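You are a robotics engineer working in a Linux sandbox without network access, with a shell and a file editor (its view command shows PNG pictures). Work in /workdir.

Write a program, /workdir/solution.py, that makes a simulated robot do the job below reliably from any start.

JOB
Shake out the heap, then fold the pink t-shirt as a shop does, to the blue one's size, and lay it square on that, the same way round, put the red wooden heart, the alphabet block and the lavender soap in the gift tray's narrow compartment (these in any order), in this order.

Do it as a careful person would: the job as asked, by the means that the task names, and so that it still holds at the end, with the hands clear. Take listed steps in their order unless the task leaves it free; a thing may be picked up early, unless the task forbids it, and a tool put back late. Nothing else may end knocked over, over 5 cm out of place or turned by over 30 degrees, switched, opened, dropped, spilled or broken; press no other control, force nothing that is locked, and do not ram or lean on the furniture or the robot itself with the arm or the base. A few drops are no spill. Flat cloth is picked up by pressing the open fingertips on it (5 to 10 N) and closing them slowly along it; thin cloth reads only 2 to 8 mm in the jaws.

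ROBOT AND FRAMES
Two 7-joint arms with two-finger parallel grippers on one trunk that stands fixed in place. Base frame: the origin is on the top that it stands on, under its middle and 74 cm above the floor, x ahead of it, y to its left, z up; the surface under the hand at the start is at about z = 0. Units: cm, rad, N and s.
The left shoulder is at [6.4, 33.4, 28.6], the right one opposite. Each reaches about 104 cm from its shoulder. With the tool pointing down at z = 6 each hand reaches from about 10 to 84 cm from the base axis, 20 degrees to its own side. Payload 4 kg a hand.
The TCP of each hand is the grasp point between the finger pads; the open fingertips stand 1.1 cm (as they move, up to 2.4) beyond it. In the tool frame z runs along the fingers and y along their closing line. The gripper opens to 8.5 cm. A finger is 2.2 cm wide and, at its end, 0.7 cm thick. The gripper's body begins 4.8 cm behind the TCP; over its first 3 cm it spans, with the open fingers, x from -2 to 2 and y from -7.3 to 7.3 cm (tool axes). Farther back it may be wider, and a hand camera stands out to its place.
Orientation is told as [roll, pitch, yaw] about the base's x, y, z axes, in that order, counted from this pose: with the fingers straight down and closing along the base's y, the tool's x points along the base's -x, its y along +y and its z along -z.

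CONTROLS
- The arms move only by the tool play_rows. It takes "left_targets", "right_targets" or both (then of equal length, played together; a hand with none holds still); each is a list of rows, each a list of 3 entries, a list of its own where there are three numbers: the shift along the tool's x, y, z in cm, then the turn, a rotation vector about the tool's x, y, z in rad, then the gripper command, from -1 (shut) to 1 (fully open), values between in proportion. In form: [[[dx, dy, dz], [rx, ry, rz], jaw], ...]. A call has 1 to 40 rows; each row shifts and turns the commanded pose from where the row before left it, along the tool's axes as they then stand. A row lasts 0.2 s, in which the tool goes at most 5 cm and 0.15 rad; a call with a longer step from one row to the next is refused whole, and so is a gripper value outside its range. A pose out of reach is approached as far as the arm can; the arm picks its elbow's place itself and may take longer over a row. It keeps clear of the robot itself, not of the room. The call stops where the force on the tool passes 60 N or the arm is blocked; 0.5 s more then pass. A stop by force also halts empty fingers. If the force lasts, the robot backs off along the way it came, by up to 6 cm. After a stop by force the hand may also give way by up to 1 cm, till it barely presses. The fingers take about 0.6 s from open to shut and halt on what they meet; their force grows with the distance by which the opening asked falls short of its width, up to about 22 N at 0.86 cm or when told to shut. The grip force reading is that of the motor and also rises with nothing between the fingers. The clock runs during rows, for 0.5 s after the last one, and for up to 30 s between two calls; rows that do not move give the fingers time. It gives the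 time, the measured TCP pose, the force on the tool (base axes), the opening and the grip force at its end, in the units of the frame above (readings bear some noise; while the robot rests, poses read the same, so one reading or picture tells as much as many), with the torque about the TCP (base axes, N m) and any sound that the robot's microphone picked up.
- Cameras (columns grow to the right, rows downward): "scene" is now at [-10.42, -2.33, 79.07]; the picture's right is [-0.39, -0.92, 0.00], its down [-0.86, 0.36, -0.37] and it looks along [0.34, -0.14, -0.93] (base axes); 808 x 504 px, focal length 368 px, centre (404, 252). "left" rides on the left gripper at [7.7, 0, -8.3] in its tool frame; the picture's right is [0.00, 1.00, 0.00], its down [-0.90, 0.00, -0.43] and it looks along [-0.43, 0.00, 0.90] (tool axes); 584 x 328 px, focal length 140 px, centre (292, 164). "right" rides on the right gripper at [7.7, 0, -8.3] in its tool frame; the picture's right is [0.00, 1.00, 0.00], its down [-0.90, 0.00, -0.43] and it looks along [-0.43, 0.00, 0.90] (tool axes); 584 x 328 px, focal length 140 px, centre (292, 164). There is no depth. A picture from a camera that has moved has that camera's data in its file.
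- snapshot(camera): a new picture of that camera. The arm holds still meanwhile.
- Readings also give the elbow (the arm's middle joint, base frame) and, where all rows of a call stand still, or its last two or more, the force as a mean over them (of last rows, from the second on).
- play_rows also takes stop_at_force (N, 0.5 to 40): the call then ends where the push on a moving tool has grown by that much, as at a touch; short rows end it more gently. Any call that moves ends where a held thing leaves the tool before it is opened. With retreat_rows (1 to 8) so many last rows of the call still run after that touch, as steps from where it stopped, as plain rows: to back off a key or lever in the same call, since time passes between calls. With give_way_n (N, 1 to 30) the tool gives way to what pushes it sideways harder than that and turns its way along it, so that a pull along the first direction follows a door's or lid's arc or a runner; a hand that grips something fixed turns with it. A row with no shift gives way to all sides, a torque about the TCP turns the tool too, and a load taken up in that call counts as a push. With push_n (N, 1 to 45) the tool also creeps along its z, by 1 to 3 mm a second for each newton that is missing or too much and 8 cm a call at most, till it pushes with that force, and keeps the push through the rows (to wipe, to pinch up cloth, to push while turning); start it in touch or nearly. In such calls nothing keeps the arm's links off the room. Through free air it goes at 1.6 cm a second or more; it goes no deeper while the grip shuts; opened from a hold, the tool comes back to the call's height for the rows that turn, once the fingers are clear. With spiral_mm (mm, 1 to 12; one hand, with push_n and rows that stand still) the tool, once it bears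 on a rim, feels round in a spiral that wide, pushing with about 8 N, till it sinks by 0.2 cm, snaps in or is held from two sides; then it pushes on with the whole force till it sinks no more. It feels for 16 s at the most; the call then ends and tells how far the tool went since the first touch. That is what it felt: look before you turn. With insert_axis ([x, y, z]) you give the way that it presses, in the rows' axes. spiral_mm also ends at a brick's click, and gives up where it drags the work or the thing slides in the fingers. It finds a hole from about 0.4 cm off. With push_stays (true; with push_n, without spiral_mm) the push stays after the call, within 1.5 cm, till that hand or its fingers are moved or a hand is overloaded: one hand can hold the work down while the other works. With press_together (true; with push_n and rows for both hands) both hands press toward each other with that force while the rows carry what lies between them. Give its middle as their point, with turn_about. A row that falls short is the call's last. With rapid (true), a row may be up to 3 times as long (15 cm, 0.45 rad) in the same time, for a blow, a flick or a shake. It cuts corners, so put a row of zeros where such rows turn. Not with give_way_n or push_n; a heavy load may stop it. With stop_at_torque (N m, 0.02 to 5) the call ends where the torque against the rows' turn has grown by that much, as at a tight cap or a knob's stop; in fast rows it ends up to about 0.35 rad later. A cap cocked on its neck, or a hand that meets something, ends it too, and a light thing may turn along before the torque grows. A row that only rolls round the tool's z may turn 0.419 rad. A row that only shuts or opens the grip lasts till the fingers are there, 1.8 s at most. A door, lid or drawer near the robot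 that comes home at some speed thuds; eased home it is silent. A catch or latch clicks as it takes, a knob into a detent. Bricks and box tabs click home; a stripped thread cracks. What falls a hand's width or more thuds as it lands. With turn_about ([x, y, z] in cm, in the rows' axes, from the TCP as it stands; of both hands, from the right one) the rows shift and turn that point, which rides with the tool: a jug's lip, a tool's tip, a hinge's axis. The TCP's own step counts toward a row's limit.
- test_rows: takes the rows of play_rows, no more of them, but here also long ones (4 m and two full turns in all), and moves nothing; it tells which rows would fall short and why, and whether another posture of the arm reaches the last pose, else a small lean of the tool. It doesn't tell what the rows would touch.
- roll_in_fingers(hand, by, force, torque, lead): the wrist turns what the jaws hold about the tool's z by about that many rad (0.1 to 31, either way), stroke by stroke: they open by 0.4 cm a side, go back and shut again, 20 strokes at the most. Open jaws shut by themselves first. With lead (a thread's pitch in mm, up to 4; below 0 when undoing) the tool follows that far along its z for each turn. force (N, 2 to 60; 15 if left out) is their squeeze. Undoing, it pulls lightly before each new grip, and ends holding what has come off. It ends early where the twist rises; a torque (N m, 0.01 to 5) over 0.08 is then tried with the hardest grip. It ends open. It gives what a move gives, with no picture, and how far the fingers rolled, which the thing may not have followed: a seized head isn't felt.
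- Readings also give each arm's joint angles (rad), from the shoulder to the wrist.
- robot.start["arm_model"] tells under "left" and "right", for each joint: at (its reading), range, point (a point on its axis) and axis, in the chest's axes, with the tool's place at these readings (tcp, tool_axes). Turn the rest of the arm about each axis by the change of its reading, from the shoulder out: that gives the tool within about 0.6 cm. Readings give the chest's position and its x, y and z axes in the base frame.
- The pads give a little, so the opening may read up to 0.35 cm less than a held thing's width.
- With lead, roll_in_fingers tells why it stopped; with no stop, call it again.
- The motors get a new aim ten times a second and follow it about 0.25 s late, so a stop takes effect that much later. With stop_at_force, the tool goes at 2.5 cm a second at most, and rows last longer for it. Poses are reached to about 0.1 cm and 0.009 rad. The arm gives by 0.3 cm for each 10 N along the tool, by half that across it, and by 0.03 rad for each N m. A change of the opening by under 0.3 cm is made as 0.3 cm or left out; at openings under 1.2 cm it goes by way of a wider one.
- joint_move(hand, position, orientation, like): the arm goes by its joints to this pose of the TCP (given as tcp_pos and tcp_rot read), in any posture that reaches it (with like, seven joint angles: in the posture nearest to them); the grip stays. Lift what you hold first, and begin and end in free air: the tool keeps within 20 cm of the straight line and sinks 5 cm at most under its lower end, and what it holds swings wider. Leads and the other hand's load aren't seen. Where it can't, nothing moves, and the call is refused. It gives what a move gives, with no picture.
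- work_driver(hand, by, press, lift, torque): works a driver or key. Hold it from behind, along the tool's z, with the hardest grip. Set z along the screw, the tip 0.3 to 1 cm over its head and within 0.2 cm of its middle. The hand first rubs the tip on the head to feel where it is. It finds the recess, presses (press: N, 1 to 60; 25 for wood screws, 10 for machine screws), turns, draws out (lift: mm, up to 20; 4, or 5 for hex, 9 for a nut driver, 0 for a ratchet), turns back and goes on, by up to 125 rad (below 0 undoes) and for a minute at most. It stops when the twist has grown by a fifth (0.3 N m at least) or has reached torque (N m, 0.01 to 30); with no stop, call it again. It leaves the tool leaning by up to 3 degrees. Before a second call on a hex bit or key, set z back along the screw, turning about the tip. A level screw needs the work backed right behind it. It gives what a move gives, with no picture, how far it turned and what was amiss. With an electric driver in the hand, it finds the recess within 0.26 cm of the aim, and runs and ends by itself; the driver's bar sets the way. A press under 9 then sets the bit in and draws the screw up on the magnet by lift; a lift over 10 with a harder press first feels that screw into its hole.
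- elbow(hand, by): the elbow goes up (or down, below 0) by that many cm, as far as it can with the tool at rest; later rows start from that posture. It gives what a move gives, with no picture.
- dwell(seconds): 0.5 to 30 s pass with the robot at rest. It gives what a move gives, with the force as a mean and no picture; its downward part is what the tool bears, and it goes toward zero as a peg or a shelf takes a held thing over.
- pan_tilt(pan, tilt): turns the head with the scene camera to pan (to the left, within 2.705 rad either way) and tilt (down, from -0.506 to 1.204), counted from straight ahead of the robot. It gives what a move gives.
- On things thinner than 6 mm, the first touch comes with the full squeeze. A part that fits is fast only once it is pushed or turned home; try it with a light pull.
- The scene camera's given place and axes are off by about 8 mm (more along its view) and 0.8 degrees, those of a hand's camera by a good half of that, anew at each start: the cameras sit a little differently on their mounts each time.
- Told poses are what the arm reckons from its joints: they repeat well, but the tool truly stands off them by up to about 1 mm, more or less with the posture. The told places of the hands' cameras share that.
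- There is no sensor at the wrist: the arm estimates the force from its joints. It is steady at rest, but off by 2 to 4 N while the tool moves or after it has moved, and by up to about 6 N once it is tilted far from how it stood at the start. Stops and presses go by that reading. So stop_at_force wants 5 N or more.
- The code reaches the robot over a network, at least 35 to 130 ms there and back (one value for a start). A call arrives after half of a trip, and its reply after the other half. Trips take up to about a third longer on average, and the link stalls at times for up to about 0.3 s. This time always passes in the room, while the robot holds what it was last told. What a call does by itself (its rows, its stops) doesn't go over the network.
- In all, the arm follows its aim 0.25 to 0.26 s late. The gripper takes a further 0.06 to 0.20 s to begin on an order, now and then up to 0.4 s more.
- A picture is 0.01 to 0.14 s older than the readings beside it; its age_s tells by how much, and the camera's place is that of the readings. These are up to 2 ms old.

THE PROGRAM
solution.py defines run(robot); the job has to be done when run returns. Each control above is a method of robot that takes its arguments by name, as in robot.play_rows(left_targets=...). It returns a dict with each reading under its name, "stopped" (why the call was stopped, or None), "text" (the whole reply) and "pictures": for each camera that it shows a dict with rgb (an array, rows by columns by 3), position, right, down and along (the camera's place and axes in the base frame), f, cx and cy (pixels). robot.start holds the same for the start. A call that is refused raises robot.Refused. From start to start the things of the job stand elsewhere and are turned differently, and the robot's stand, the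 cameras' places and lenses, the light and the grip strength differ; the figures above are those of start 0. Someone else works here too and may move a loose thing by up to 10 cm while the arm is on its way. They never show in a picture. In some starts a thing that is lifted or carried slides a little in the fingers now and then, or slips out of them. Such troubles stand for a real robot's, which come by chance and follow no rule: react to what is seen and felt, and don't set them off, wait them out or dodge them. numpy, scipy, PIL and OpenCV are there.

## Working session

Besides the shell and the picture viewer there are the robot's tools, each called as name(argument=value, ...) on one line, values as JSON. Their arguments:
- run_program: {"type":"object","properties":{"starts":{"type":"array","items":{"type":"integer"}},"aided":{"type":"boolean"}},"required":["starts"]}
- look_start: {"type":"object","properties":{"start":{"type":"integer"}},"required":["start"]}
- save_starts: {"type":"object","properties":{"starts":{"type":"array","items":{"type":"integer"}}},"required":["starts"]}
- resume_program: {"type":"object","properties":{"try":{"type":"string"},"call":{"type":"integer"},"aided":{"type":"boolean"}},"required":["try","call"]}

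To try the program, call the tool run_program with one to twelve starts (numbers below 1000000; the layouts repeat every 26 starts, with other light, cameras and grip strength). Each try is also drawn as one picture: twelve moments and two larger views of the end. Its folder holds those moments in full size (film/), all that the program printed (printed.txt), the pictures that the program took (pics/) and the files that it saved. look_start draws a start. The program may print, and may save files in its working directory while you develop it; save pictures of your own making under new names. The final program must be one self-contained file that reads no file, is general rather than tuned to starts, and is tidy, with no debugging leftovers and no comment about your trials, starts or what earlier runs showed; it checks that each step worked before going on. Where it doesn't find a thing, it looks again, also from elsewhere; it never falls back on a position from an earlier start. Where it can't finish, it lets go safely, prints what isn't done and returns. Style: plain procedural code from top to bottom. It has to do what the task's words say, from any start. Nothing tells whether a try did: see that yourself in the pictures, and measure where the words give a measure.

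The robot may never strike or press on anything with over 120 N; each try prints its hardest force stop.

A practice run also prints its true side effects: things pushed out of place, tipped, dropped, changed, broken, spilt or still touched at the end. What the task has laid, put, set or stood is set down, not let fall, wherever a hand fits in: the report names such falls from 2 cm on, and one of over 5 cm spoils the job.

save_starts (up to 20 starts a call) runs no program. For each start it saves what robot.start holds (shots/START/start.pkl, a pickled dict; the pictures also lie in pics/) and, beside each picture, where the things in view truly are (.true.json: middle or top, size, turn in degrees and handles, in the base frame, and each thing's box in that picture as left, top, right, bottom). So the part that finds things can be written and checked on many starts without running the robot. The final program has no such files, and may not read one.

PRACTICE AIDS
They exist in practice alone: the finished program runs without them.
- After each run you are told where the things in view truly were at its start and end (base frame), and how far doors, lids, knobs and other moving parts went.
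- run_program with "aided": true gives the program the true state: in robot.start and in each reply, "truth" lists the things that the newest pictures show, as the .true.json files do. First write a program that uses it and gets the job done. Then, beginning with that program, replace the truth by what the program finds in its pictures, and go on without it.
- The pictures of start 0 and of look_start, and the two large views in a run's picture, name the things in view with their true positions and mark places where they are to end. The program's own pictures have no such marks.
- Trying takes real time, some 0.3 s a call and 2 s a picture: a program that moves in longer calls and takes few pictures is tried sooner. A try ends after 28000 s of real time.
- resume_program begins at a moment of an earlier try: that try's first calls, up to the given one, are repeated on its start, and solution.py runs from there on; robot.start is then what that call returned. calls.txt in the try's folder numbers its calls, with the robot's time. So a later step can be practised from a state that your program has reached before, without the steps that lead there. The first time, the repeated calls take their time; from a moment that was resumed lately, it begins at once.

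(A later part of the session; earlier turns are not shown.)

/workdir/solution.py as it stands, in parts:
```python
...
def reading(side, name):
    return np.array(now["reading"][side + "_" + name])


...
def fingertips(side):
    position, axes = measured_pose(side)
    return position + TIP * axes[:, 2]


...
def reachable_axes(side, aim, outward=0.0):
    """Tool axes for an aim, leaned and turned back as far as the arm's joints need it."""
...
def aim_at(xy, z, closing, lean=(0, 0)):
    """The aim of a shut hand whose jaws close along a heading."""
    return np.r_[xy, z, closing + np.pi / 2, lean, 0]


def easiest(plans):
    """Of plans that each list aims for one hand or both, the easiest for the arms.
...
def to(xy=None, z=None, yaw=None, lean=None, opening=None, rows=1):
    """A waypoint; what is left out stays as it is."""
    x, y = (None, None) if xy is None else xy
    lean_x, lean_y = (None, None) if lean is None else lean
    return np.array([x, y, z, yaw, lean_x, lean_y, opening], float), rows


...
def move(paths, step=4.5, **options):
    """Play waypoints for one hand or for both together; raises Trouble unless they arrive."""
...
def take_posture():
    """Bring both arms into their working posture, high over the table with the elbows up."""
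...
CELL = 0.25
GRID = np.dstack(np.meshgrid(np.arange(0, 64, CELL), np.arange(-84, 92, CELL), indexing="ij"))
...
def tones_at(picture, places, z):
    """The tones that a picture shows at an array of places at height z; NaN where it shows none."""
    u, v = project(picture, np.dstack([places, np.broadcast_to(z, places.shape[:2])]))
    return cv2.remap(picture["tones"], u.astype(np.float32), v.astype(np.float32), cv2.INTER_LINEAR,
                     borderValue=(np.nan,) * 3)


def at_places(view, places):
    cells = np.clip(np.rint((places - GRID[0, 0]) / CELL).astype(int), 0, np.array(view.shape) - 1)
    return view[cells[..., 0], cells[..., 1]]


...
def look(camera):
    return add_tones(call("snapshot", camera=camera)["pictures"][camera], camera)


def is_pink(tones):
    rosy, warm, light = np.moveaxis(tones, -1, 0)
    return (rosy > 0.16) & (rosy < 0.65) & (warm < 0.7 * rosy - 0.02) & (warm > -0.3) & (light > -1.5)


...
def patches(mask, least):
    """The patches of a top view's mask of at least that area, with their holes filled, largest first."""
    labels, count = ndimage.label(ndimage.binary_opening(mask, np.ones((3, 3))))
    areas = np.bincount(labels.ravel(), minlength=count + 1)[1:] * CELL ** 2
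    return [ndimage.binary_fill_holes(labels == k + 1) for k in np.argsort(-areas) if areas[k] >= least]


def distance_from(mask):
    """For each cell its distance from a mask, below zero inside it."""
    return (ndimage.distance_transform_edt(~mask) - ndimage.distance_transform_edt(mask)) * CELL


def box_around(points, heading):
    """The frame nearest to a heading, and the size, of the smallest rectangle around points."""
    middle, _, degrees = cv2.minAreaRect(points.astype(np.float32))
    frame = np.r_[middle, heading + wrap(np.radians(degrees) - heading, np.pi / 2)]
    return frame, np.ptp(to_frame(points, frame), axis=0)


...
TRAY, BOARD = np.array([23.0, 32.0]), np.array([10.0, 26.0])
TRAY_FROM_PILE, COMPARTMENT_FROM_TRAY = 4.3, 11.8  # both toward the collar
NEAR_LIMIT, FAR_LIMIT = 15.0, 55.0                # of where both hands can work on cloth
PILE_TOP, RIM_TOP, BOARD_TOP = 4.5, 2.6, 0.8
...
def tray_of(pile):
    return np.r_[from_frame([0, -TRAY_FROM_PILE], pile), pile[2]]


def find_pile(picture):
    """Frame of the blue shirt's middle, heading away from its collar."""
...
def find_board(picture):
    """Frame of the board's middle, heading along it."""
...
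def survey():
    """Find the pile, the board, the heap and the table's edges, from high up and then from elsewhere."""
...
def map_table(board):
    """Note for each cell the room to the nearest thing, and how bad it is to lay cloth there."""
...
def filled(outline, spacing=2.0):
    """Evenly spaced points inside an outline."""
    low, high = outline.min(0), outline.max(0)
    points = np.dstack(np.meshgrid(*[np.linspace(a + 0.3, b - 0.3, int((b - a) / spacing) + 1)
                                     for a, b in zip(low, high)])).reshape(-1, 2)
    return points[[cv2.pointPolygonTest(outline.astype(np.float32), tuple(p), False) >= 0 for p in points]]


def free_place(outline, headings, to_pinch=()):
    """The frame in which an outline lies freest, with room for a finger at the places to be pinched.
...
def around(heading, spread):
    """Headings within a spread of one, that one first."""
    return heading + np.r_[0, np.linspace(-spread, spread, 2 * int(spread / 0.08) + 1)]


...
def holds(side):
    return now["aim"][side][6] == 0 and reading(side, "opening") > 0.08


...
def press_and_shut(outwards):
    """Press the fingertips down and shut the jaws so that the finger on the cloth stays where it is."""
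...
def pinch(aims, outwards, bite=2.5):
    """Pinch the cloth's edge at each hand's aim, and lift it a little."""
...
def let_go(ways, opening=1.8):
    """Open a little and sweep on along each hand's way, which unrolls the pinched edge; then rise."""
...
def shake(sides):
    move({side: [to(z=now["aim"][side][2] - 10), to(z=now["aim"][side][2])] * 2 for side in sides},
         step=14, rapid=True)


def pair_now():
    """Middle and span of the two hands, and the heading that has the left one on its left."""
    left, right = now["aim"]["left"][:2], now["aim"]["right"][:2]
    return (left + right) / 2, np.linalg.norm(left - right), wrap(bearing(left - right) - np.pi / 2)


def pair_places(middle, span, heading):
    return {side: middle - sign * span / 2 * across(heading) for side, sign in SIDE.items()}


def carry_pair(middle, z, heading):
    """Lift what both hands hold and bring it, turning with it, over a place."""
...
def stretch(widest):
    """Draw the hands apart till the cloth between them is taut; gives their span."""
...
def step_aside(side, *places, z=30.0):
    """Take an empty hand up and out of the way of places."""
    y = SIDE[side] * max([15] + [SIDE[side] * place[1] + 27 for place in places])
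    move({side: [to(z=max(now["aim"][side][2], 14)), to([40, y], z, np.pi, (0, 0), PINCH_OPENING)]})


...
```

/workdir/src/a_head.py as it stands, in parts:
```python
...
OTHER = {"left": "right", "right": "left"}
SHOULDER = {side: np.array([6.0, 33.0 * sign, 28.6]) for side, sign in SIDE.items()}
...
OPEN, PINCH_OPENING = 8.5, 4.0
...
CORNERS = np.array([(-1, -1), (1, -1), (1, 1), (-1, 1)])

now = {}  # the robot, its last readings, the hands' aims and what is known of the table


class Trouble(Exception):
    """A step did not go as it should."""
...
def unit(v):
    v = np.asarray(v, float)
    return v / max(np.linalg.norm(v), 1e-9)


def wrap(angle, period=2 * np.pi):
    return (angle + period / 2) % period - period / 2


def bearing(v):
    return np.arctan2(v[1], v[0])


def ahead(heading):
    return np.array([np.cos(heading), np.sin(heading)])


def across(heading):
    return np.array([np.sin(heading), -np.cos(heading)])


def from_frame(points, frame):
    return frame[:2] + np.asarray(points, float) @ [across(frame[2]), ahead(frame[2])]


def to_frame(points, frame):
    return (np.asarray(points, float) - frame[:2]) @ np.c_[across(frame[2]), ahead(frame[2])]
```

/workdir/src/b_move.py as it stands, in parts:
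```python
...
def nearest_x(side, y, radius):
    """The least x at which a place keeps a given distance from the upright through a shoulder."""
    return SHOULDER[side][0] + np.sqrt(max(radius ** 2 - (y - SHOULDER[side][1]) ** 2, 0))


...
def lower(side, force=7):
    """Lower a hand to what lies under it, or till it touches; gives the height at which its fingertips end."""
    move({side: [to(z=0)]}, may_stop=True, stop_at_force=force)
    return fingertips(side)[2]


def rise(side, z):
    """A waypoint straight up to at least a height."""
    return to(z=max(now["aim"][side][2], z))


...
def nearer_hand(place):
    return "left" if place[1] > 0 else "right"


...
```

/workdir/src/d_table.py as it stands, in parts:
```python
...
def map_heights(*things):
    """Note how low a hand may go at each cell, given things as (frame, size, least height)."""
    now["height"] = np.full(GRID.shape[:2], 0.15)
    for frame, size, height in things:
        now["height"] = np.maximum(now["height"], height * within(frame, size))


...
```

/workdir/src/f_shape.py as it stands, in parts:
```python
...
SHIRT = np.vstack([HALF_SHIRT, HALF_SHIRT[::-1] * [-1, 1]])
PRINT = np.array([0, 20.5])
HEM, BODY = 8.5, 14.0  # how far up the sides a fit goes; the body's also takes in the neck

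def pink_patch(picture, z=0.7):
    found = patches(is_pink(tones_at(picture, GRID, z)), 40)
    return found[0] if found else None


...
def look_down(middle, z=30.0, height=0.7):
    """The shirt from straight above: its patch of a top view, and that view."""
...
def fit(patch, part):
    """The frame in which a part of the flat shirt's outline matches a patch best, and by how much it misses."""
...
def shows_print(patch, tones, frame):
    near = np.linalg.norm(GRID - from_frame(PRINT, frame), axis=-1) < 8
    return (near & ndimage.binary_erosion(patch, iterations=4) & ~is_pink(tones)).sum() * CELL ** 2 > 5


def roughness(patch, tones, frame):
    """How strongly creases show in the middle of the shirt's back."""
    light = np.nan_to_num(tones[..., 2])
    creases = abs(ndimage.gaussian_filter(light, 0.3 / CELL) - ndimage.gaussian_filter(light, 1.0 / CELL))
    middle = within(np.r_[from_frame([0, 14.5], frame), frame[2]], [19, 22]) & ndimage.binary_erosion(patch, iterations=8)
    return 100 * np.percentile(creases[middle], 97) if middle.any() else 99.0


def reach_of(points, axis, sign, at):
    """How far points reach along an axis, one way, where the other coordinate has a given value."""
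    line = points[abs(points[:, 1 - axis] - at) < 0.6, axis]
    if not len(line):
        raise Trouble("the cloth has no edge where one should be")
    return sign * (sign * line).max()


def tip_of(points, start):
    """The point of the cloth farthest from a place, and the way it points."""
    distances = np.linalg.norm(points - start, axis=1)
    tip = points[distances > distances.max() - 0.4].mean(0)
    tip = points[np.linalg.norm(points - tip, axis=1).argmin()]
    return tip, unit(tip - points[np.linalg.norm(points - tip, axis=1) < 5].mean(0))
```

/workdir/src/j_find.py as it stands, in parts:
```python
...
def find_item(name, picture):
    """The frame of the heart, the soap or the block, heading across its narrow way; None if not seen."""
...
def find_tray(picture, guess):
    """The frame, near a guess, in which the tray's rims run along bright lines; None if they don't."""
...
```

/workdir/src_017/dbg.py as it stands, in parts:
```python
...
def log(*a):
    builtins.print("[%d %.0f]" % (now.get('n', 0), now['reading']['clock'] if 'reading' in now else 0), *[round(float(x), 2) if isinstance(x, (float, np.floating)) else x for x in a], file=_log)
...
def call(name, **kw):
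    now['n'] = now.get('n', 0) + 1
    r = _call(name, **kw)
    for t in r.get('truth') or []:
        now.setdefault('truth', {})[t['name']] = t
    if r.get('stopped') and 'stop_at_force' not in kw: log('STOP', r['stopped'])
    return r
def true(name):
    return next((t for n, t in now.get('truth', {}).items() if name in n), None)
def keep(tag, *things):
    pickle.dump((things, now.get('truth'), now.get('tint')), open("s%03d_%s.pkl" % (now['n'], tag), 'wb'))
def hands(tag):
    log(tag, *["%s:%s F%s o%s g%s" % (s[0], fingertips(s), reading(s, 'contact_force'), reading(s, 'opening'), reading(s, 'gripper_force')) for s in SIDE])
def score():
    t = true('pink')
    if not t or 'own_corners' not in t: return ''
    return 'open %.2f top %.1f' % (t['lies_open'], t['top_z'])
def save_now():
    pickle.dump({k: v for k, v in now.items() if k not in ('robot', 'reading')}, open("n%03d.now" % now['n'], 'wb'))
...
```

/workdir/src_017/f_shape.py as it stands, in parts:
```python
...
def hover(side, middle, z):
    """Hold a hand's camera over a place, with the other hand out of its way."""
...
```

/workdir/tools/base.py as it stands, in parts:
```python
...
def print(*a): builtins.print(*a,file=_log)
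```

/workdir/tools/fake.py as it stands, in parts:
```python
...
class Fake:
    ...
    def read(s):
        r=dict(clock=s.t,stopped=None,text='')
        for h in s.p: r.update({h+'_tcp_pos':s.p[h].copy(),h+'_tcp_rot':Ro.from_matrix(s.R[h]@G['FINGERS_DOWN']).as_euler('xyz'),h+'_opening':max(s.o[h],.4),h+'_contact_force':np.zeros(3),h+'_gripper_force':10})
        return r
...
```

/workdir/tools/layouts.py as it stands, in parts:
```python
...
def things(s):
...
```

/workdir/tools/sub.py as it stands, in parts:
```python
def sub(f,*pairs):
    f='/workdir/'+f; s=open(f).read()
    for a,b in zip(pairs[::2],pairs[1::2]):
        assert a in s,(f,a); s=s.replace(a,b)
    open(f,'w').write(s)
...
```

```bash
cd /workdir; cat > src/g_spread.py <<'E'
# ---------------------------------------------------------------- shaking the shirt out

HEM_END, COLLAR_END = -1, 1
HUNG_BY_CORNERS = np.array([(-19, 3), (19, 3), (13, -23), (-13, -23)], float)
HELD_AT = {HEM_END: 2.0, COLLAR_END: 27.0}  # how far up the shirt the hands hold it
SHOULDER_GRIP = 11.0
FOLD_PINCHES = [(sign * x, y) for sign in (-1, 1) for x, y in ((22, 23), (17, 23), (14.5, 2))]


def grab(points):
    """Take a fistful of the cloth near its middle, clear of other things; gives the hand that has it."""
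    badness = np.linalg.norm(points - points.mean(0), axis=1) - 3 * np.clip(at_places(now["room"], points), 0, 7)
    place = points[badness.argmin()]
    side = nearer_hand(place)
    step_aside(OTHER[side], place)
    move({side: [rise(side, 16), to(place, 16, np.pi, (0, 0), OPEN), to(z=2.6)]})
    move({side: [to(opening=0, rows=4), to(z=now["aim"][side][2] + 4)]}, may_stop=True)
    if not holds(side):
        move({side: [to(opening=PINCH_OPENING, rows=4)]})
        lower(side)
        press_and_shut({side: np.zeros(2)})
        move({side: [to(z=now["aim"][side][2] + 4)]}, may_stop=True)
    hands('grabbed')  #dbg
    if not holds(side):
        raise Trouble("the hand took no cloth")
    return side


def hanging_length(side):
    """How far the cloth hangs down from a hand, as the other hand sees it; a mere wad is hidden from there."""
    picture, tip = look(OTHER[side]), fingertips(side)
    level, drop = np.meshgrid(np.arange(-16, 16, CELL), np.arange(0, 43, CELL))
    places = tip[:2] + level[..., None] * across(bearing(tip - picture["position"]))
    found = patches(is_pink(tones_at(picture, places, tip[2] - drop)), 30)
    return np.clip(drop[found[0]].max() - 1, 14, 40) if found else 14


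def lay_as_rope(side):
    """Shake what one hand holds and lay it down in a line, the lowest point first; gives the line's frame."""
    step_aside(OTHER[side], now["middle"], now["aim"][side], z=38)
    move({side: [to(z=30, lean=(0, 0)), to(z=43), to(now["middle"], 45, np.pi)]})
    shake([side])
    if hanging_length(side) < 24:
        shake([side], (0, -12 * SIDE[side], -4))
        shake([side])
    length = hanging_length(side)
    outline = np.array([(-7, -2), (7, -2), (7, length - 6), (3, length + 2), (-3, length + 2), (-7, length - 6)])
    frame, _ = free_place(outline, around(SIDE[side] * 0.8, 0.8), [(-4, 0), (4, 0), (-4, 4), (4, 4)])
    move({side: [to(frame[:2], length + 2), to(from_frame([0, length - 1], frame), 6)]})
    if not holds(side):
        raise Trouble("the cloth slipped from the hand")
    now["shirt"] = from_frame([0, length / 2], frame)
    log('rope', side, frame, 'hang', length)  #dbg
    return frame


def shake_heap():
    """Take the heap, shake it and lay it down beside the tray."""
    side = grab(GRID[look_down(now["shirt"], height=3.0)[0]])
    let_go({side: ahead(lay_as_rope(side)[2])}, PINCH_OPENING)


def look_beside(side, place):
    """The cloth around a place, seen by a free hand while the other still holds it."""
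    y = SIDE[side] * max(SIDE[side] * place[1], SIDE[side] * now["aim"][OTHER[side]][1] + 16)
    move({side: [rise(side, 14), to([max(place[0] - 3, nearest_x(side, y, 35), 20), y], 30, np.pi, (0, 0), OPEN)]})
    picture = look(side)
    keep('rope', {k: v for k, v in picture.items() if k != 'tones'}, side)  #dbg
    patch = pink_patch(picture)
    if patch is None:
        raise Trouble("the laid cloth is not in sight")
    return patch


def pinch_tip(side, tip, outward):
    aims = easiest([{side: [aim_at(tip, 1, bearing(outward))]}])[1]
    pinch({side: aims[side][0]}, {side: outward}, bite=2.3)


def pinch_a_corner(points):
    tip, outward = tip_of(points, points.mean(0))
    side = "left" if tip[1] > points[:, 1].mean() else "right"
    step_aside(OTHER[side], tip)
    pinch_tip(side, tip, outward)
    return side


def spread_between_hands():
    """Lift two held corners over a free place and draw them apart; gives that place and their span."""
    place, _ = min((free_place(HUNG_BY_CORNERS, around(way, 0.7), [(-13, -24), (0, -24), (13, -24)])
                    for way in (np.pi, 0)), key=lambda found: found[1])
    carry_pair(from_frame([0, -11], place), 38, wrap(place[2], np.pi))
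    return place, stretch(42)


def lay_down(frame, length):
    """Shake what both hands hold and lay it out, so that the held edge ends in the middle of a frame."""
    shake(SIDE)
    move({side: [to(place - ahead(frame[2]) * back * (length + 3), 0.8 + up * length)
                 for back, up in ((1, 1.03), (0.72, 0.82), (0.48, 0.53), (0.22, 0.2), (0, 0))]
          for side, place in pair_places(frame[:2], *pair_now()[1:]).items()})
    now["shirt"] = from_frame([0, -length / 2], frame)


def hang_by_two_corners(side):
    """Pass the shirt from hand to hand, each taking its lowest point, till two far corners are held.

    Gives the hand that took hold last and the place for laying the shirt."""
    for _ in range(6):
        frame, other = lay_as_rope(side), OTHER[side]
        held = now["aim"][side][:2].copy()
        tip, outward = tip_of(GRID[look_beside(other, now["shirt"])], held + 10 * ahead(frame[2]))
        both = np.linalg.norm(tip - held) > 26
        if not both:
            let_go({side: ahead(frame[2])}, PINCH_OPENING)
            step_aside(side, tip)
        pinch_tip(other, tip, outward)
        if both:
            place, span = spread_between_hands()
            if span > 33:
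                return other, place
            move({side: [to(opening=PINCH_OPENING, rows=4), to(z=43)]})
        side = other
    raise Trouble("no two far corners of the shirt came to hand")


def lay_by_corners(side):
    """From one hold, work toward two neighbouring corners, and lay the shirt out by them."""
    side, place = hang_by_two_corners(side)
    other, way = OTHER[side], ahead(place[2])
    lay_down(place, 23)
    let_go({other: way})
    patch = look_beside(other, now["shirt"])
    log('CORNERS hem %.2f' % fit(patch, HEM)[1], score())  #dbg
    if fit(patch, HEM)[1] < CLEAN_HEM:
        return let_go({side: way})
    pinch_tip(other, *tip_of(GRID[patch], from_frame([0, 100], place)))
    place, _ = spread_between_hands()
    lay_down(place, 25)
    let_go({hand: ahead(place[2]) for hand in SIDE})


def ways_to_carry(grips, outward, frame, orders):
    """Plans for pinching two places of an edge and bringing them, spread, to a frame.

    With order 1 the first place ends on the frame's left. Each plan comes with the hands' heading."""
    plans, span = [], np.linalg.norm(grips[0] - grips[1])
    for order, (left, right) in itertools.product(orders, ((0, 1), (1, 0))):
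        first = wrap(bearing(grips[left] - grips[right]) - np.pi / 2)
        last = wrap(frame[2] + (0 if (left == 0) == (order == 1) else np.pi))
        if max(abs(first), abs(last)) < 2.0:
            plan = {}
            for side, grip in (("left", grips[left]), ("right", grips[right])):
                closing = bearing(outward) + last - first
                plan[side] = [aim_at(grip, 1, bearing(outward))] + [
                    aim_at(pair_places(from_frame([0, back], frame), span, last)[side], z, closing)
                    for back, z in ((-30, 30), (0, 1))]
            plans.append((plan, last, frame))
    return plans


def lay_by_end(points, frame, end, face):
    """Take the shirt by its hem or its shoulders, shake it and lay it out.

    It goes face down to the work place if its face (1 down, -1 up, 0 not known) and the arms allow that;
    else it goes sideways, whence they do."""
    local, outward = to_frame(points, frame), end * ahead(frame[2])
    sides = [sign * SHOULDER_GRIP if end == COLLAR_END else reach_of(local, 0, sign, 2.0) - sign * 1.8
             for sign in (-1, 1)]
    grips = from_frame([(x, reach_of(local, 1, end, x)) for x in sides], frame)
    outline, place = end * (SHIRT - [0, HELD_AT[end]]), now["place"]
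    home = np.r_[from_frame([0, HELD_AT[end]], place), place[2] + np.pi * (end == HEM_END)]
    plans = ways_to_carry(grips, outward, home, [face * end] if face else [])
    if not plans or easiest([plan for plan, _, _ in plans])[2] > 1.0:
        found = [free_place(outline, around(way * np.pi / 2, 0.25), [(-11, -30), (11, -30), (-11, 3), (11, 3)])
                 for way in (1, -1)]
        plans = [plan for goal, cost in found if cost < min(cost for _, cost in found) + 0.1
                 for plan in ways_to_carry(grips, outward, goal, (1, -1))]
    number, aims, effort = easiest([plan for plan, _, _ in plans])
    _, heading, goal = plans[number]
    log('lay_by_end', end, 'face', face, goal, 'home' if goal is home else 'side', 'heading', heading, 'strain', effort, 'of', len(plans))  #dbg
    length = -outline[:, 1].min()
    pinch({side: aims[side][0] for side in SIDE}, {side: outward for side in SIDE})
    carry_pair(from_frame([0, -length / 2], goal), length + 13, heading)
    stretch(np.linalg.norm(grips[0] - grips[1]) + 12)
    lay_down(goal, length)
    let_go({side: ahead(goal[2]) for side in SIDE})


def lies_ready(patch, tones, frame, miss, leeway):
    """Whether the shirt lies smooth and square at the work place, with neither sleeve tucked in."""
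    local = to_frame(GRID[patch], frame)
    sleeves = local[abs(local[:, 1] - 23) < 4, 0]
    log('ready? miss', miss, 'rough', roughness(patch, tones, frame), 'sleeves', sleeves.min(), sleeves.max(), 'leeway', leeway)  #dbg
    return (miss < 0.62 + 0.3 * leeway and roughness(patch, tones, frame) < 3.9 + leeway
            and min(-sleeves.min(), sleeves.max()) > 14.8 - leeway and abs(wrap(frame[2] - now["place"][2])) < 0.35
            and np.linalg.norm(from_frame(PRINT, frame) - from_frame(PRINT, now["place"])) < 7)


def spread_out(by_fistful):
    """Shake the shirt and lay it out, again and again, till it lies ready; gives its frame and its points."""
    last_end = COLLAR_END
    while in_time():
        patch, tones = look_down(now["shirt"])
        points, (body, body_miss), (hem, hem_miss) = GRID[patch], fit(patch, BODY), fit(patch, HEM)
        area, face = len(points) * CELL ** 2, -1 if shows_print(patch, tones, body) else 1
        log('STATE area %d body %.2f hem %.2f face %d' % (area, body_miss, hem_miss, face), body, score())  #dbg
        if area > 720 and body_miss < 1.0:
            now["lays"] += 1
            if face == 1 and lies_ready(patch, tones, body, body_miss, np.clip((now["lays"] - 3) / 6, 0, 1)):
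                return body, points
            last_end = -last_end if hem_miss < CLEAN_HEM else COLLAR_END
            lay_by_end(points, body, last_end, face)
        elif area > 400 and hem_miss < CLEAN_HEM and not by_fistful:
            last_end = HEM_END
            lay_by_end(points, hem, HEM_END, face if area > 720 and body_miss < 1.5 else 0)
        else:
            lay_by_corners(grab(points) if area < 330 or by_fistful else pinch_a_corner(points))
        by_fistful = False
    raise Trouble("time ran out before the shirt lay flat")
E
cat > src/h_fold.py <<'E'
# ---------------------------------------------------------------- folding and stacking

SIDE_FOLD = 7.7    # from the shirt's middle line
HEM_FOLD = 16.3    # from the collar's end
LEAN_APART = 0.2   # of two hands that work close together


def plan_pair(grips, outward, ends, turn=0.0, apart=0.0):
    """Each hand's first and last aim for pinching two places of an edge and taking them on to their ends."""
    plans = [{side: [aim_at(places[k], z, bearing(outward) + angle, apart * unit(places[k] - places[1 - k]))
                     for places, z, angle in ((grips, 1, 0), (ends, 6, turn))] for side, k in zip(SIDE, order)}
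             for order in ((0, 1), (1, 0)) if abs(wrap(bearing(grips[order[0]] - grips[order[1]]) - np.pi / 2)) < 2.3]
    log('pair', easiest(plans)[2], *[a[0] for a in easiest(plans)[1].values()])  #dbg
    return easiest(plans)[1]


def fold_over(grips, outward, line, z, apart=0.0):
    """Pinch an edge, carry it in an arc over a fold line through a place, lay it down and let go."""
    aims = plan_pair(grips, outward, grips - 2 * np.outer((grips - line) @ outward, outward), apart=apart)
    pinch({side: aims[side][0] for side in SIDE}, {side: outward for side in SIDE})
    paths = {}
    for side in SIDE:
        start = now["aim"][side][:2]
        radius = (start - line) @ outward
        paths[side] = [to(start - outward * radius * (1 - np.cos(angle)), z + 0.7 * radius * np.sin(angle), rows=2)
                       for angle in np.linspace(0, np.pi, 9)[2:]]
    move(paths)
    hands('turned')  #dbg
    let_go({side: -outward for side in SIDE})


def fold_side(points, frame, sign):
    """Fold a side of the shirt, with its sleeve, onto its back."""
    local = to_frame(points, frame)
    levels = reach_of(local, 1, -1, sign * 10) + 1.8, np.clip(local[(sign * local[:, 0]).argmax(), 1] - 0.3, 22, 26)
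    grips = from_frame([(reach_of(local, 0, sign, y), y) for y in levels], frame)
    fold_over(grips, sign * across(frame[2]), from_frame([sign * SIDE_FOLD, 0], frame), 1.2)


def near_corners(points, frame):
    """The places to pinch at the end of a strip that is opposite its collar."""
    local = to_frame(points, frame)
    sides = [reach_of(local, 0, sign, local[:, 1].min() + 4) - sign * 2.3 for sign in (-1, 1)]
    return np.array([(x, reach_of(local, 1, -1, x)) for x in sides])


def look_folded(heading, z, height, least, most):
    """The folded shirt's points, frame and size; raises Trouble unless it is square and of the size wanted."""
    points = GRID[look_down(now["shirt"], z, height)[0]]
    frame, size = box_around(points, heading)
    log('FOLDED', frame, size, len(points) / 16 / size.prod(), score())  #dbg
    if (size < least).any() or (size > most).any() or len(points) * CELL ** 2 < 0.89 * size.prod():
        raise Trouble("a fold came out askew")
    return points, frame, size


def fold(frame, points):
    """Fold both sides in and the hem up to the collar; gives the folded shirt's points, frame and size."""
    fold_side(points, frame, 1)
    fold_side(GRID[look_down(now["shirt"])[0]], frame, -1)
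    now["shirt"] = from_frame([0, 16], frame)
    points, frame, size = look_folded(frame[2], 30, 1.0, (14.3, 31.5), (17.3, 35.8))
    fold_over(from_frame(near_corners(points, frame), frame), -ahead(frame[2]),
              from_frame([0, size[1] / 2 - HEM_FOLD], frame), 2.0, LEAN_APART)
    now["shirt"] = from_frame([0, 8], frame)
    return look_folded(frame[2], 22, 1.5, (14.3, 15.8), (17.8, 19.3))


def stack(points, frame, size):
    """Lift the folded shirt by its fold and turn it over onto the pile, the collar touching first."""
    pile, edge = now["pile"], near_corners(points, frame)
    aims = plan_pair(from_frame(edge, frame), -ahead(frame[2]), from_frame(edge * [1, -1], pile),
                     wrap(pile[2] - frame[2]), LEAN_APART)
    for side, (first, last) in aims.items():
        way = -reachable_axes(side, last)[:, 2]
        first[4:6] = unit(way[:2]) * min(np.arccos(min(way[2], 1)), 0.45)
    pinch({side: aims[side][0] for side in SIDE}, {side: -ahead(frame[2]) for side in SIDE}, 2.4)
    held = {side: to_frame(now["aim"][side][:2], frame) for side in SIDE}
    hang = size[1] / 2 - np.mean([place[1] for place in held.values()])
    move({side: [to(from_frame(held[side] + [0, along * hang], frame), up * hang, rows=2)
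                 for along, up in ((0.05, 0.25), (0.25, 0.6), (0.6, 0.95), (0.8, 1.45))] for side in SIDE})
    paths = {side: [to(from_frame([held[side][0], hang - size[1] / 2 + 0.3 - back * (hang + 1.5)], pile),
                       PILE_TOP + 1 + up * hang, aims[side][1][3], rows=2)
                    for back, up in ((1, 1.25), (1, 0.92), (0.72, 0.78), (0.45, 0.52), (0.2, 0.22), (0, 0))]
             for side in SIDE}
    move({side: path[:1] for side, path in paths.items()}, step=3)
    now["shirt"] = pile[:2]
    move({side: path[1:] for side, path in paths.items()})
    hands('packet laid')  #dbg
    let_go({side: ahead(pile[2]) for side in SIDE}, 2.4)


def look_at_pile():
    """Find the blue shirt anew, from near."""
    pile = find_pile(hover(now["pile"][:2], 26))
    if pile is None:
        pile = find_pile(hover(now["pile"][:2], 38))
    if pile is None:
        raise Trouble("the blue shirt is not in sight")
    now["pile"] = pile
    log('pile', pile, true('blue'))  #dbg
    map_table()


def check_stack():
    """Raises Trouble unless the pink shirt lies square on the blue one, its print in the middle on top."""
    patch, tones = look_down(now["pile"][:2], 24, PILE_TOP + 1.5)
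    local = to_frame(GRID[patch], now["pile"])
    beyond = np.r_[local.max(0), -local.min(0)] - np.tile(PILE / 2, 2)
    log('STACKED beyond', beyond, 'fill', len(local) / 16 / np.ptp(local, axis=0).prod(), true('pink'), true('blue'))  #dbg


def lay_shirt_on_pile(by_fistful):
    frame, points = spread_out(by_fistful)
    folded = fold(frame, points)
    look_at_pile()
    stack(*folded)
    check_stack()
E
cat > src/i_board.py <<'E'
# ---------------------------------------------------------------- making room

WORK_WIDTH = 52.0  # wanted between the tray and the board


def tray_edge():
    return from_frame(CORNERS * TRAY / 2, tray_of(now["pile"]))[:, 1].min()


def way_for_board():
    """The board's middles after one push along an axis and after another, which best clear the table beside the tray."""
    board, body = now["board"], filled(CORNERS * BOARD / 2)
    room = distance_from(now["off_table"] | (GRID[..., 0] < NEAR_LIMIT - 1))
    least = min(at_places(room, from_frame(body, board)).min(), 2.0) - 0.3
    best = np.inf, []
    for end, axis in itertools.product(itertools.product(np.arange(-24, 25, 3.0), repeat=2), np.eye(2)):
        stops = np.array([(0, 0), end * axis, end])
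        points = from_frame(body + np.linspace(stops[:2], stops[1:], 6).reshape(-1, 1, 2), board)
        if at_places(room, points).min() >= least:
            pushes = [(stops[k], stops[k + 1]) for k in (0, 1) if (stops[k] != stops[k + 1]).any()]
            fingers = [from_frame(a + unit(a - b) * (BOARD / 2 + 3), board) for push in pushes for a, b in (push, push[::-1])]
            cramp = max([0] + [25.5 - np.linalg.norm(finger - SHOULDER["right"][:2]) for finger in fingers])
            cost = (max(points[-1, :, 1].max() - tray_edge() + WORK_WIDTH, 0)
                    + 0.15 * np.abs(end).sum() + len(pushes) + 0.3 * cramp)
            if cost < best[0]:
                best = cost, [from_frame(stop, board) for _, stop in pushes]
    return best[1]


def look_at_board():
    for z in (22, 30, 38):
        board = find_board(hover(now["board"][:2], z))
        if board is not None:
            now["board"] = np.r_[board[:2], now["board"][2] + wrap(board[2] - now["board"][2], np.pi)]
            log('board', now["board"], true('green board'))  #dbg
            return now["board"]
    raise Trouble("the board is not in sight")


def push_board(goal):
    """Push the board by its edges, along the axes it had at the start, till its middle is at a place."""
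    map_heights((tray_of(now["pile"]), TRAY + 2, PILE_TOP + 4))
    for _ in range(5):
        frame = np.r_[look_at_board()[:2], now["board_home"][2]]
        offset = to_frame(goal, frame)
        if abs(offset).max() < 1.5:
            return
        way = np.sign(offset) * np.eye(2)[abs(offset).argmax()]
        start, end = from_frame([-way * (BOARD / 2 + 2.6), way * (abs(offset) - BOARD / 2 - 1.1)], frame)
        aims = easiest([{side: [aim_at(place, 1, bearing(end - start) + np.pi / 2) for place in (start, end)]}
                        for side in SIDE])[1]
        (side, (aim, _)), = aims.items()
        step_aside(OTHER[side], start, end)
        move({side: [rise(side, 10), to(start, 10, aim[3], (0, 0), 3.0), to(z=5.5)]})
        if lower(side) < BOARD_TOP + 0.1:
            move({side: [to(end, 0)]}, step=1.2)
            hands('pushed')  #dbg
            move({side: [to(end + unit(start - end), rows=2)]})
            now["board"] = np.r_[from_frame(way * abs(offset), frame), frame[2]]
        move({side: [to(z=10)]})
    raise Trouble("the board does not go where it is pushed")


def choose_work_place():
    """Choose where the shirt is to lie for folding."""
    map_table()
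    now["middle"] = np.array([36.0, np.clip(tray_edge() - WORK_WIDTH / 2, -12, 12)])
    now["place"], cost = free_place(SHIRT, around(0, 0.4), FOLD_PINCHES)
    now["middle"] = from_frame([0, 15], now["place"])
    log('place', now['place'], cost)  #dbg
E
cat > src/k_items.py <<'E'
# ---------------------------------------------------------------- filling the narrow compartment

SLOTS = {"block": -6.4, "soap": 0.0, "heart": 6.4}  # from the compartment's middle, to the right
CARRY_HEIGHT = 4.0


def in_compartment(place):
    return (abs(to_frame(place, now["tray"]) + [0, COMPARTMENT_FROM_TRAY]) < [9.7, 2.3]).all()


def look_at_tray(side):
    """Find the tray anew, and note how low a hand may go while it handles the small things."""
    guess = tray_of(now["pile"])
    for z in (22, 30):
        tray = find_tray(hover(from_frame([0, -3], guess), z, side), guess)
        log('tray', tray, now['ts'], true('compartment'))  #dbg
        if tray is not None:
            now.update(tray=tray, pile=np.r_[from_frame([0, TRAY_FROM_PILE], tray), tray[2]])
            return map_heights((now["board"], BOARD + 1, BOARD_TOP + 0.2), (tray, TRAY, 0.6),
                               (now["pile"], PILE + 2, PILE_TOP + 4))
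    raise Trouble("the tray is not in sight")


def search_item(name, first):
    """An item's frame, looked for from over a place and then along the way from the board to the tray."""
    compartment = from_frame([0, -COMPARTMENT_FROM_TRAY], now["tray"])
    places = [first, *np.linspace(now["board"][:2], compartment, 4),
              *from_frame([(-14, 0), (14, 0), (0, -18), (0, 18)], now["board"])]
    for place in places:
        found = find_item(name, hover(np.clip(place, [18, -60], [52, 62]), 16))
        log('search', name, place, found, now.get('bs'), true(name))  #dbg
        if found is not None:
            return found
    raise Trouble("the %s is not in sight" % name)


def plan_item(name, found):
    """The hand for an item, and its aims for taking it and for setting it down with the jaws along the compartment."""
    tray = now["tray"]
    slot, along = from_frame([SLOTS[name], -COMPARTMENT_FROM_TRAY], tray), tray[2] + np.pi / 2
    closings = [found[2], found[2] + np.pi / 2][:1 + (name == "block")]
    if (abs(to_frame(found[:2], tray)) < TRAY / 2).all():
        closings = [along]
    plans = [{side: [aim_at(found[:2], 1.5, closing), aim_at(slot, 1.5, closing + wrap(along - closing, np.pi) + turn)]}
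             for side in SIDE for closing in closings for turn in (0, -np.pi, np.pi)]
    (side, (take, put)), = easiest(plans)[1].items()
    log('item', name, side, take, put, easiest(plans)[2])  #dbg
    return side, take, put


def take_item(name, side, aim):
    """Look at an item from near, close the jaws on it and lift it; gives its width."""
    move({side: [rise(side, 12), to(aim[:2], 12, aim[3], (0, 0), 6.4), to(z=9)]})
    picture = look(side)
    found = find_item(name, picture)
    keep('near', {k: v for k, v in picture.items() if k != 'tones'}, side)  #dbg
    log('near', name, found, true(name))  #dbg
    if found is None or np.linalg.norm(found[:2] - aim[:2]) > 3:
        raise Trouble("the %s is not where it was" % name)
    move({side: [to(found[:2], 6)]})
    if lower(side) > 2.0:
        raise Trouble("a finger came down on a thing")
    move({side: [to(opening=0, rows=5)]})
    width = float(reading(side, "opening"))
    hands('took')  #dbg
    if width < 1.2:
        raise Trouble("the jaws missed the %s" % name)
    move({side: [to(z=CARRY_HEIGHT, rows=3)]})
    return width


def set_item_down(side, aim, width):
    """Carry an item low into the compartment from its right end, set it down and let go."""
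    tray = now["tray"]
    move({side: [to(from_frame([TRAY[0] / 2 + 5, -COMPARTMENT_FROM_TRAY], tray), yaw=aim[3]), to(aim[:2])]}, step=2.5)
    for shift in (0, -1, 1):
        move({side: [to(z=CARRY_HEIGHT), to(aim[:2] + shift * ahead(tray[2]), rows=2)]})
        if reading(side, "opening") < 1.2:
            raise Trouble("a thing slipped from the hand")
        if lower(side) < 2.1:
            break
    hands('set down')  #dbg
    move({side: [to(opening=width + 1.3, rows=5), to(z=6, rows=4), to(z=12)]})


def put_item(name):
    """Bring an item into the compartment, till it is seen to lie there."""
    found = search_item(name, now["board"][:2])
    if not in_compartment(found[:2]):
        look_at_tray(plan_item(name, found)[0])
        side, take, put = plan_item(name, found)
        step_aside(OTHER[side], take, put)
        set_item_down(side, put, take_item(name, side, take))
        if not in_compartment(search_item(name, put[:2])[:2]):
            raise Trouble("the %s is not in the compartment" % name)
E
cat > src/z_run.py <<'E'
# ---------------------------------------------------------------- the job

def in_time():
    return now["reading"]["clock"] < TIME_FOR_SHIRT


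def recover():
    """Set down whatever the hands hold and bring them up."""
    high = [side for side in SIDE if holds(side) and fingertips(side)[2] > 14][:1]
    try:
        for side in SIDE:
            if side not in high:
                if holds(side) and fingertips(side)[2] <= 14:
                    lower(side)
                opening = max(PINCH_OPENING, min(reading(side, "opening") + 1.3, OPEN))
                move({side: [to(opening=opening, rows=4)]}, may_stop=True)
                move({side: [rise(side, 16)]})
        for side in high:
            let_go({side: ahead(lay_as_rope(side)[2])}, PINCH_OPENING)
    except Trouble as e:
        log('RECOVER failed', e)  #dbg
        still = [0, 0, 0]
        call("play_rows", **{side + "_targets": [[still, still, 0.3]] * 3 + [[[0, 0, -3], still, 0.3]] * 4 for side in SIDE})
        take_posture()


def attempt(what, step, *tries):
    """Do a step, with each of the tries' arguments in turn till it works; tells whether it did."""
    for arguments in tries:
        try:
            step(*arguments)
            log('DONE', what)  #dbg
            return True
        except Trouble as trouble:
            reason = trouble
            log('TROUBLE', what, trouble); hands('at')  #dbg
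            recover()
    print("Not done: %s (%s)" % (what, reason))
    return False


def run(robot):
    now.update(robot=robot, reading=robot.start, aim={}, tint={}, lays=0)
    map_heights()
    try:
        take_posture()
        survey()
        log('map', now['pile'], now['board'], now['shirt'])  #dbg
        now.update(middle=np.array([36.0, np.clip(tray_edge() - 15, -12, 12)]), tray=tray_of(now["pile"]))
        map_table(board_margin=6)
        attempt("shaking the heap", shake_heap, *[()] * 3)
        stops = way_for_board()
        log('stops', stops)  #dbg
        for stop in stops:
            attempt("making room", push_board, *[(stop,)] * 2)
        choose_work_place()
        save_now()  #dbg
        attempt("folding the pink shirt and laying it on the blue one", lay_shirt_on_pile,
                *[(number % 2 == 1,) for number in range(24)])
        save_now()  #dbg
        for stop in (stops[::-1] + [now["board_home"][:2]])[1:]:
            attempt("putting the board back", push_board, *[(stop,)] * 3)
        for name in SLOTS:
            attempt("putting the %s in the narrow compartment" % name, put_item, *[(name,)] * 5)
        move({side: [rise(side, 14), to([42, 25 * sign], 34, np.pi, (0, 0), OPEN)] for side, sign in SIDE.items()})
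        keep('end', {k: v for k, v in hover(from_frame([0, -3], now["tray"]), 20).items() if k != 'tones'}, 'left')  #dbg
    except Trouble as trouble:
        print("The job is not finished: %s" % trouble)
    print('clock', round(now['reading']['clock']))  #dbg
E
python3 - <<'E'
exec(open('/workdir/tools/sub.py').read())
sub('src/f_shape.py','''

def pink_patch''','''CLEAN_HEM = 0.56       # the most by which the fit of a hem that lies flat misses


def pink_patch''')
sub('src/a_head.py','''
now = {}''','''TIME_FOR_SHIRT = 2400.0                       # s

now = {}''')
E
cat > tools/build.sh <<'E'
#!/bin/bash
# build.sh [extra_file] : development build with logging
cd /workdir; (for f in src/[a-z]_*.py src/dbg.py $1; do cat $f; echo; echo; done) > solution.py; python3 -c "import ast;ast.parse(open('solution.py').read())" && wc -l solution.py
E
echo 'TIME_FOR_SHIRT = 520' > tools/cap.py; tools/build.sh tools/cap.py; python3 -m pyflakes solution.py 2>&1 | head
```

```text
1400 solution.py
python3.13: No module named pyflakes
```

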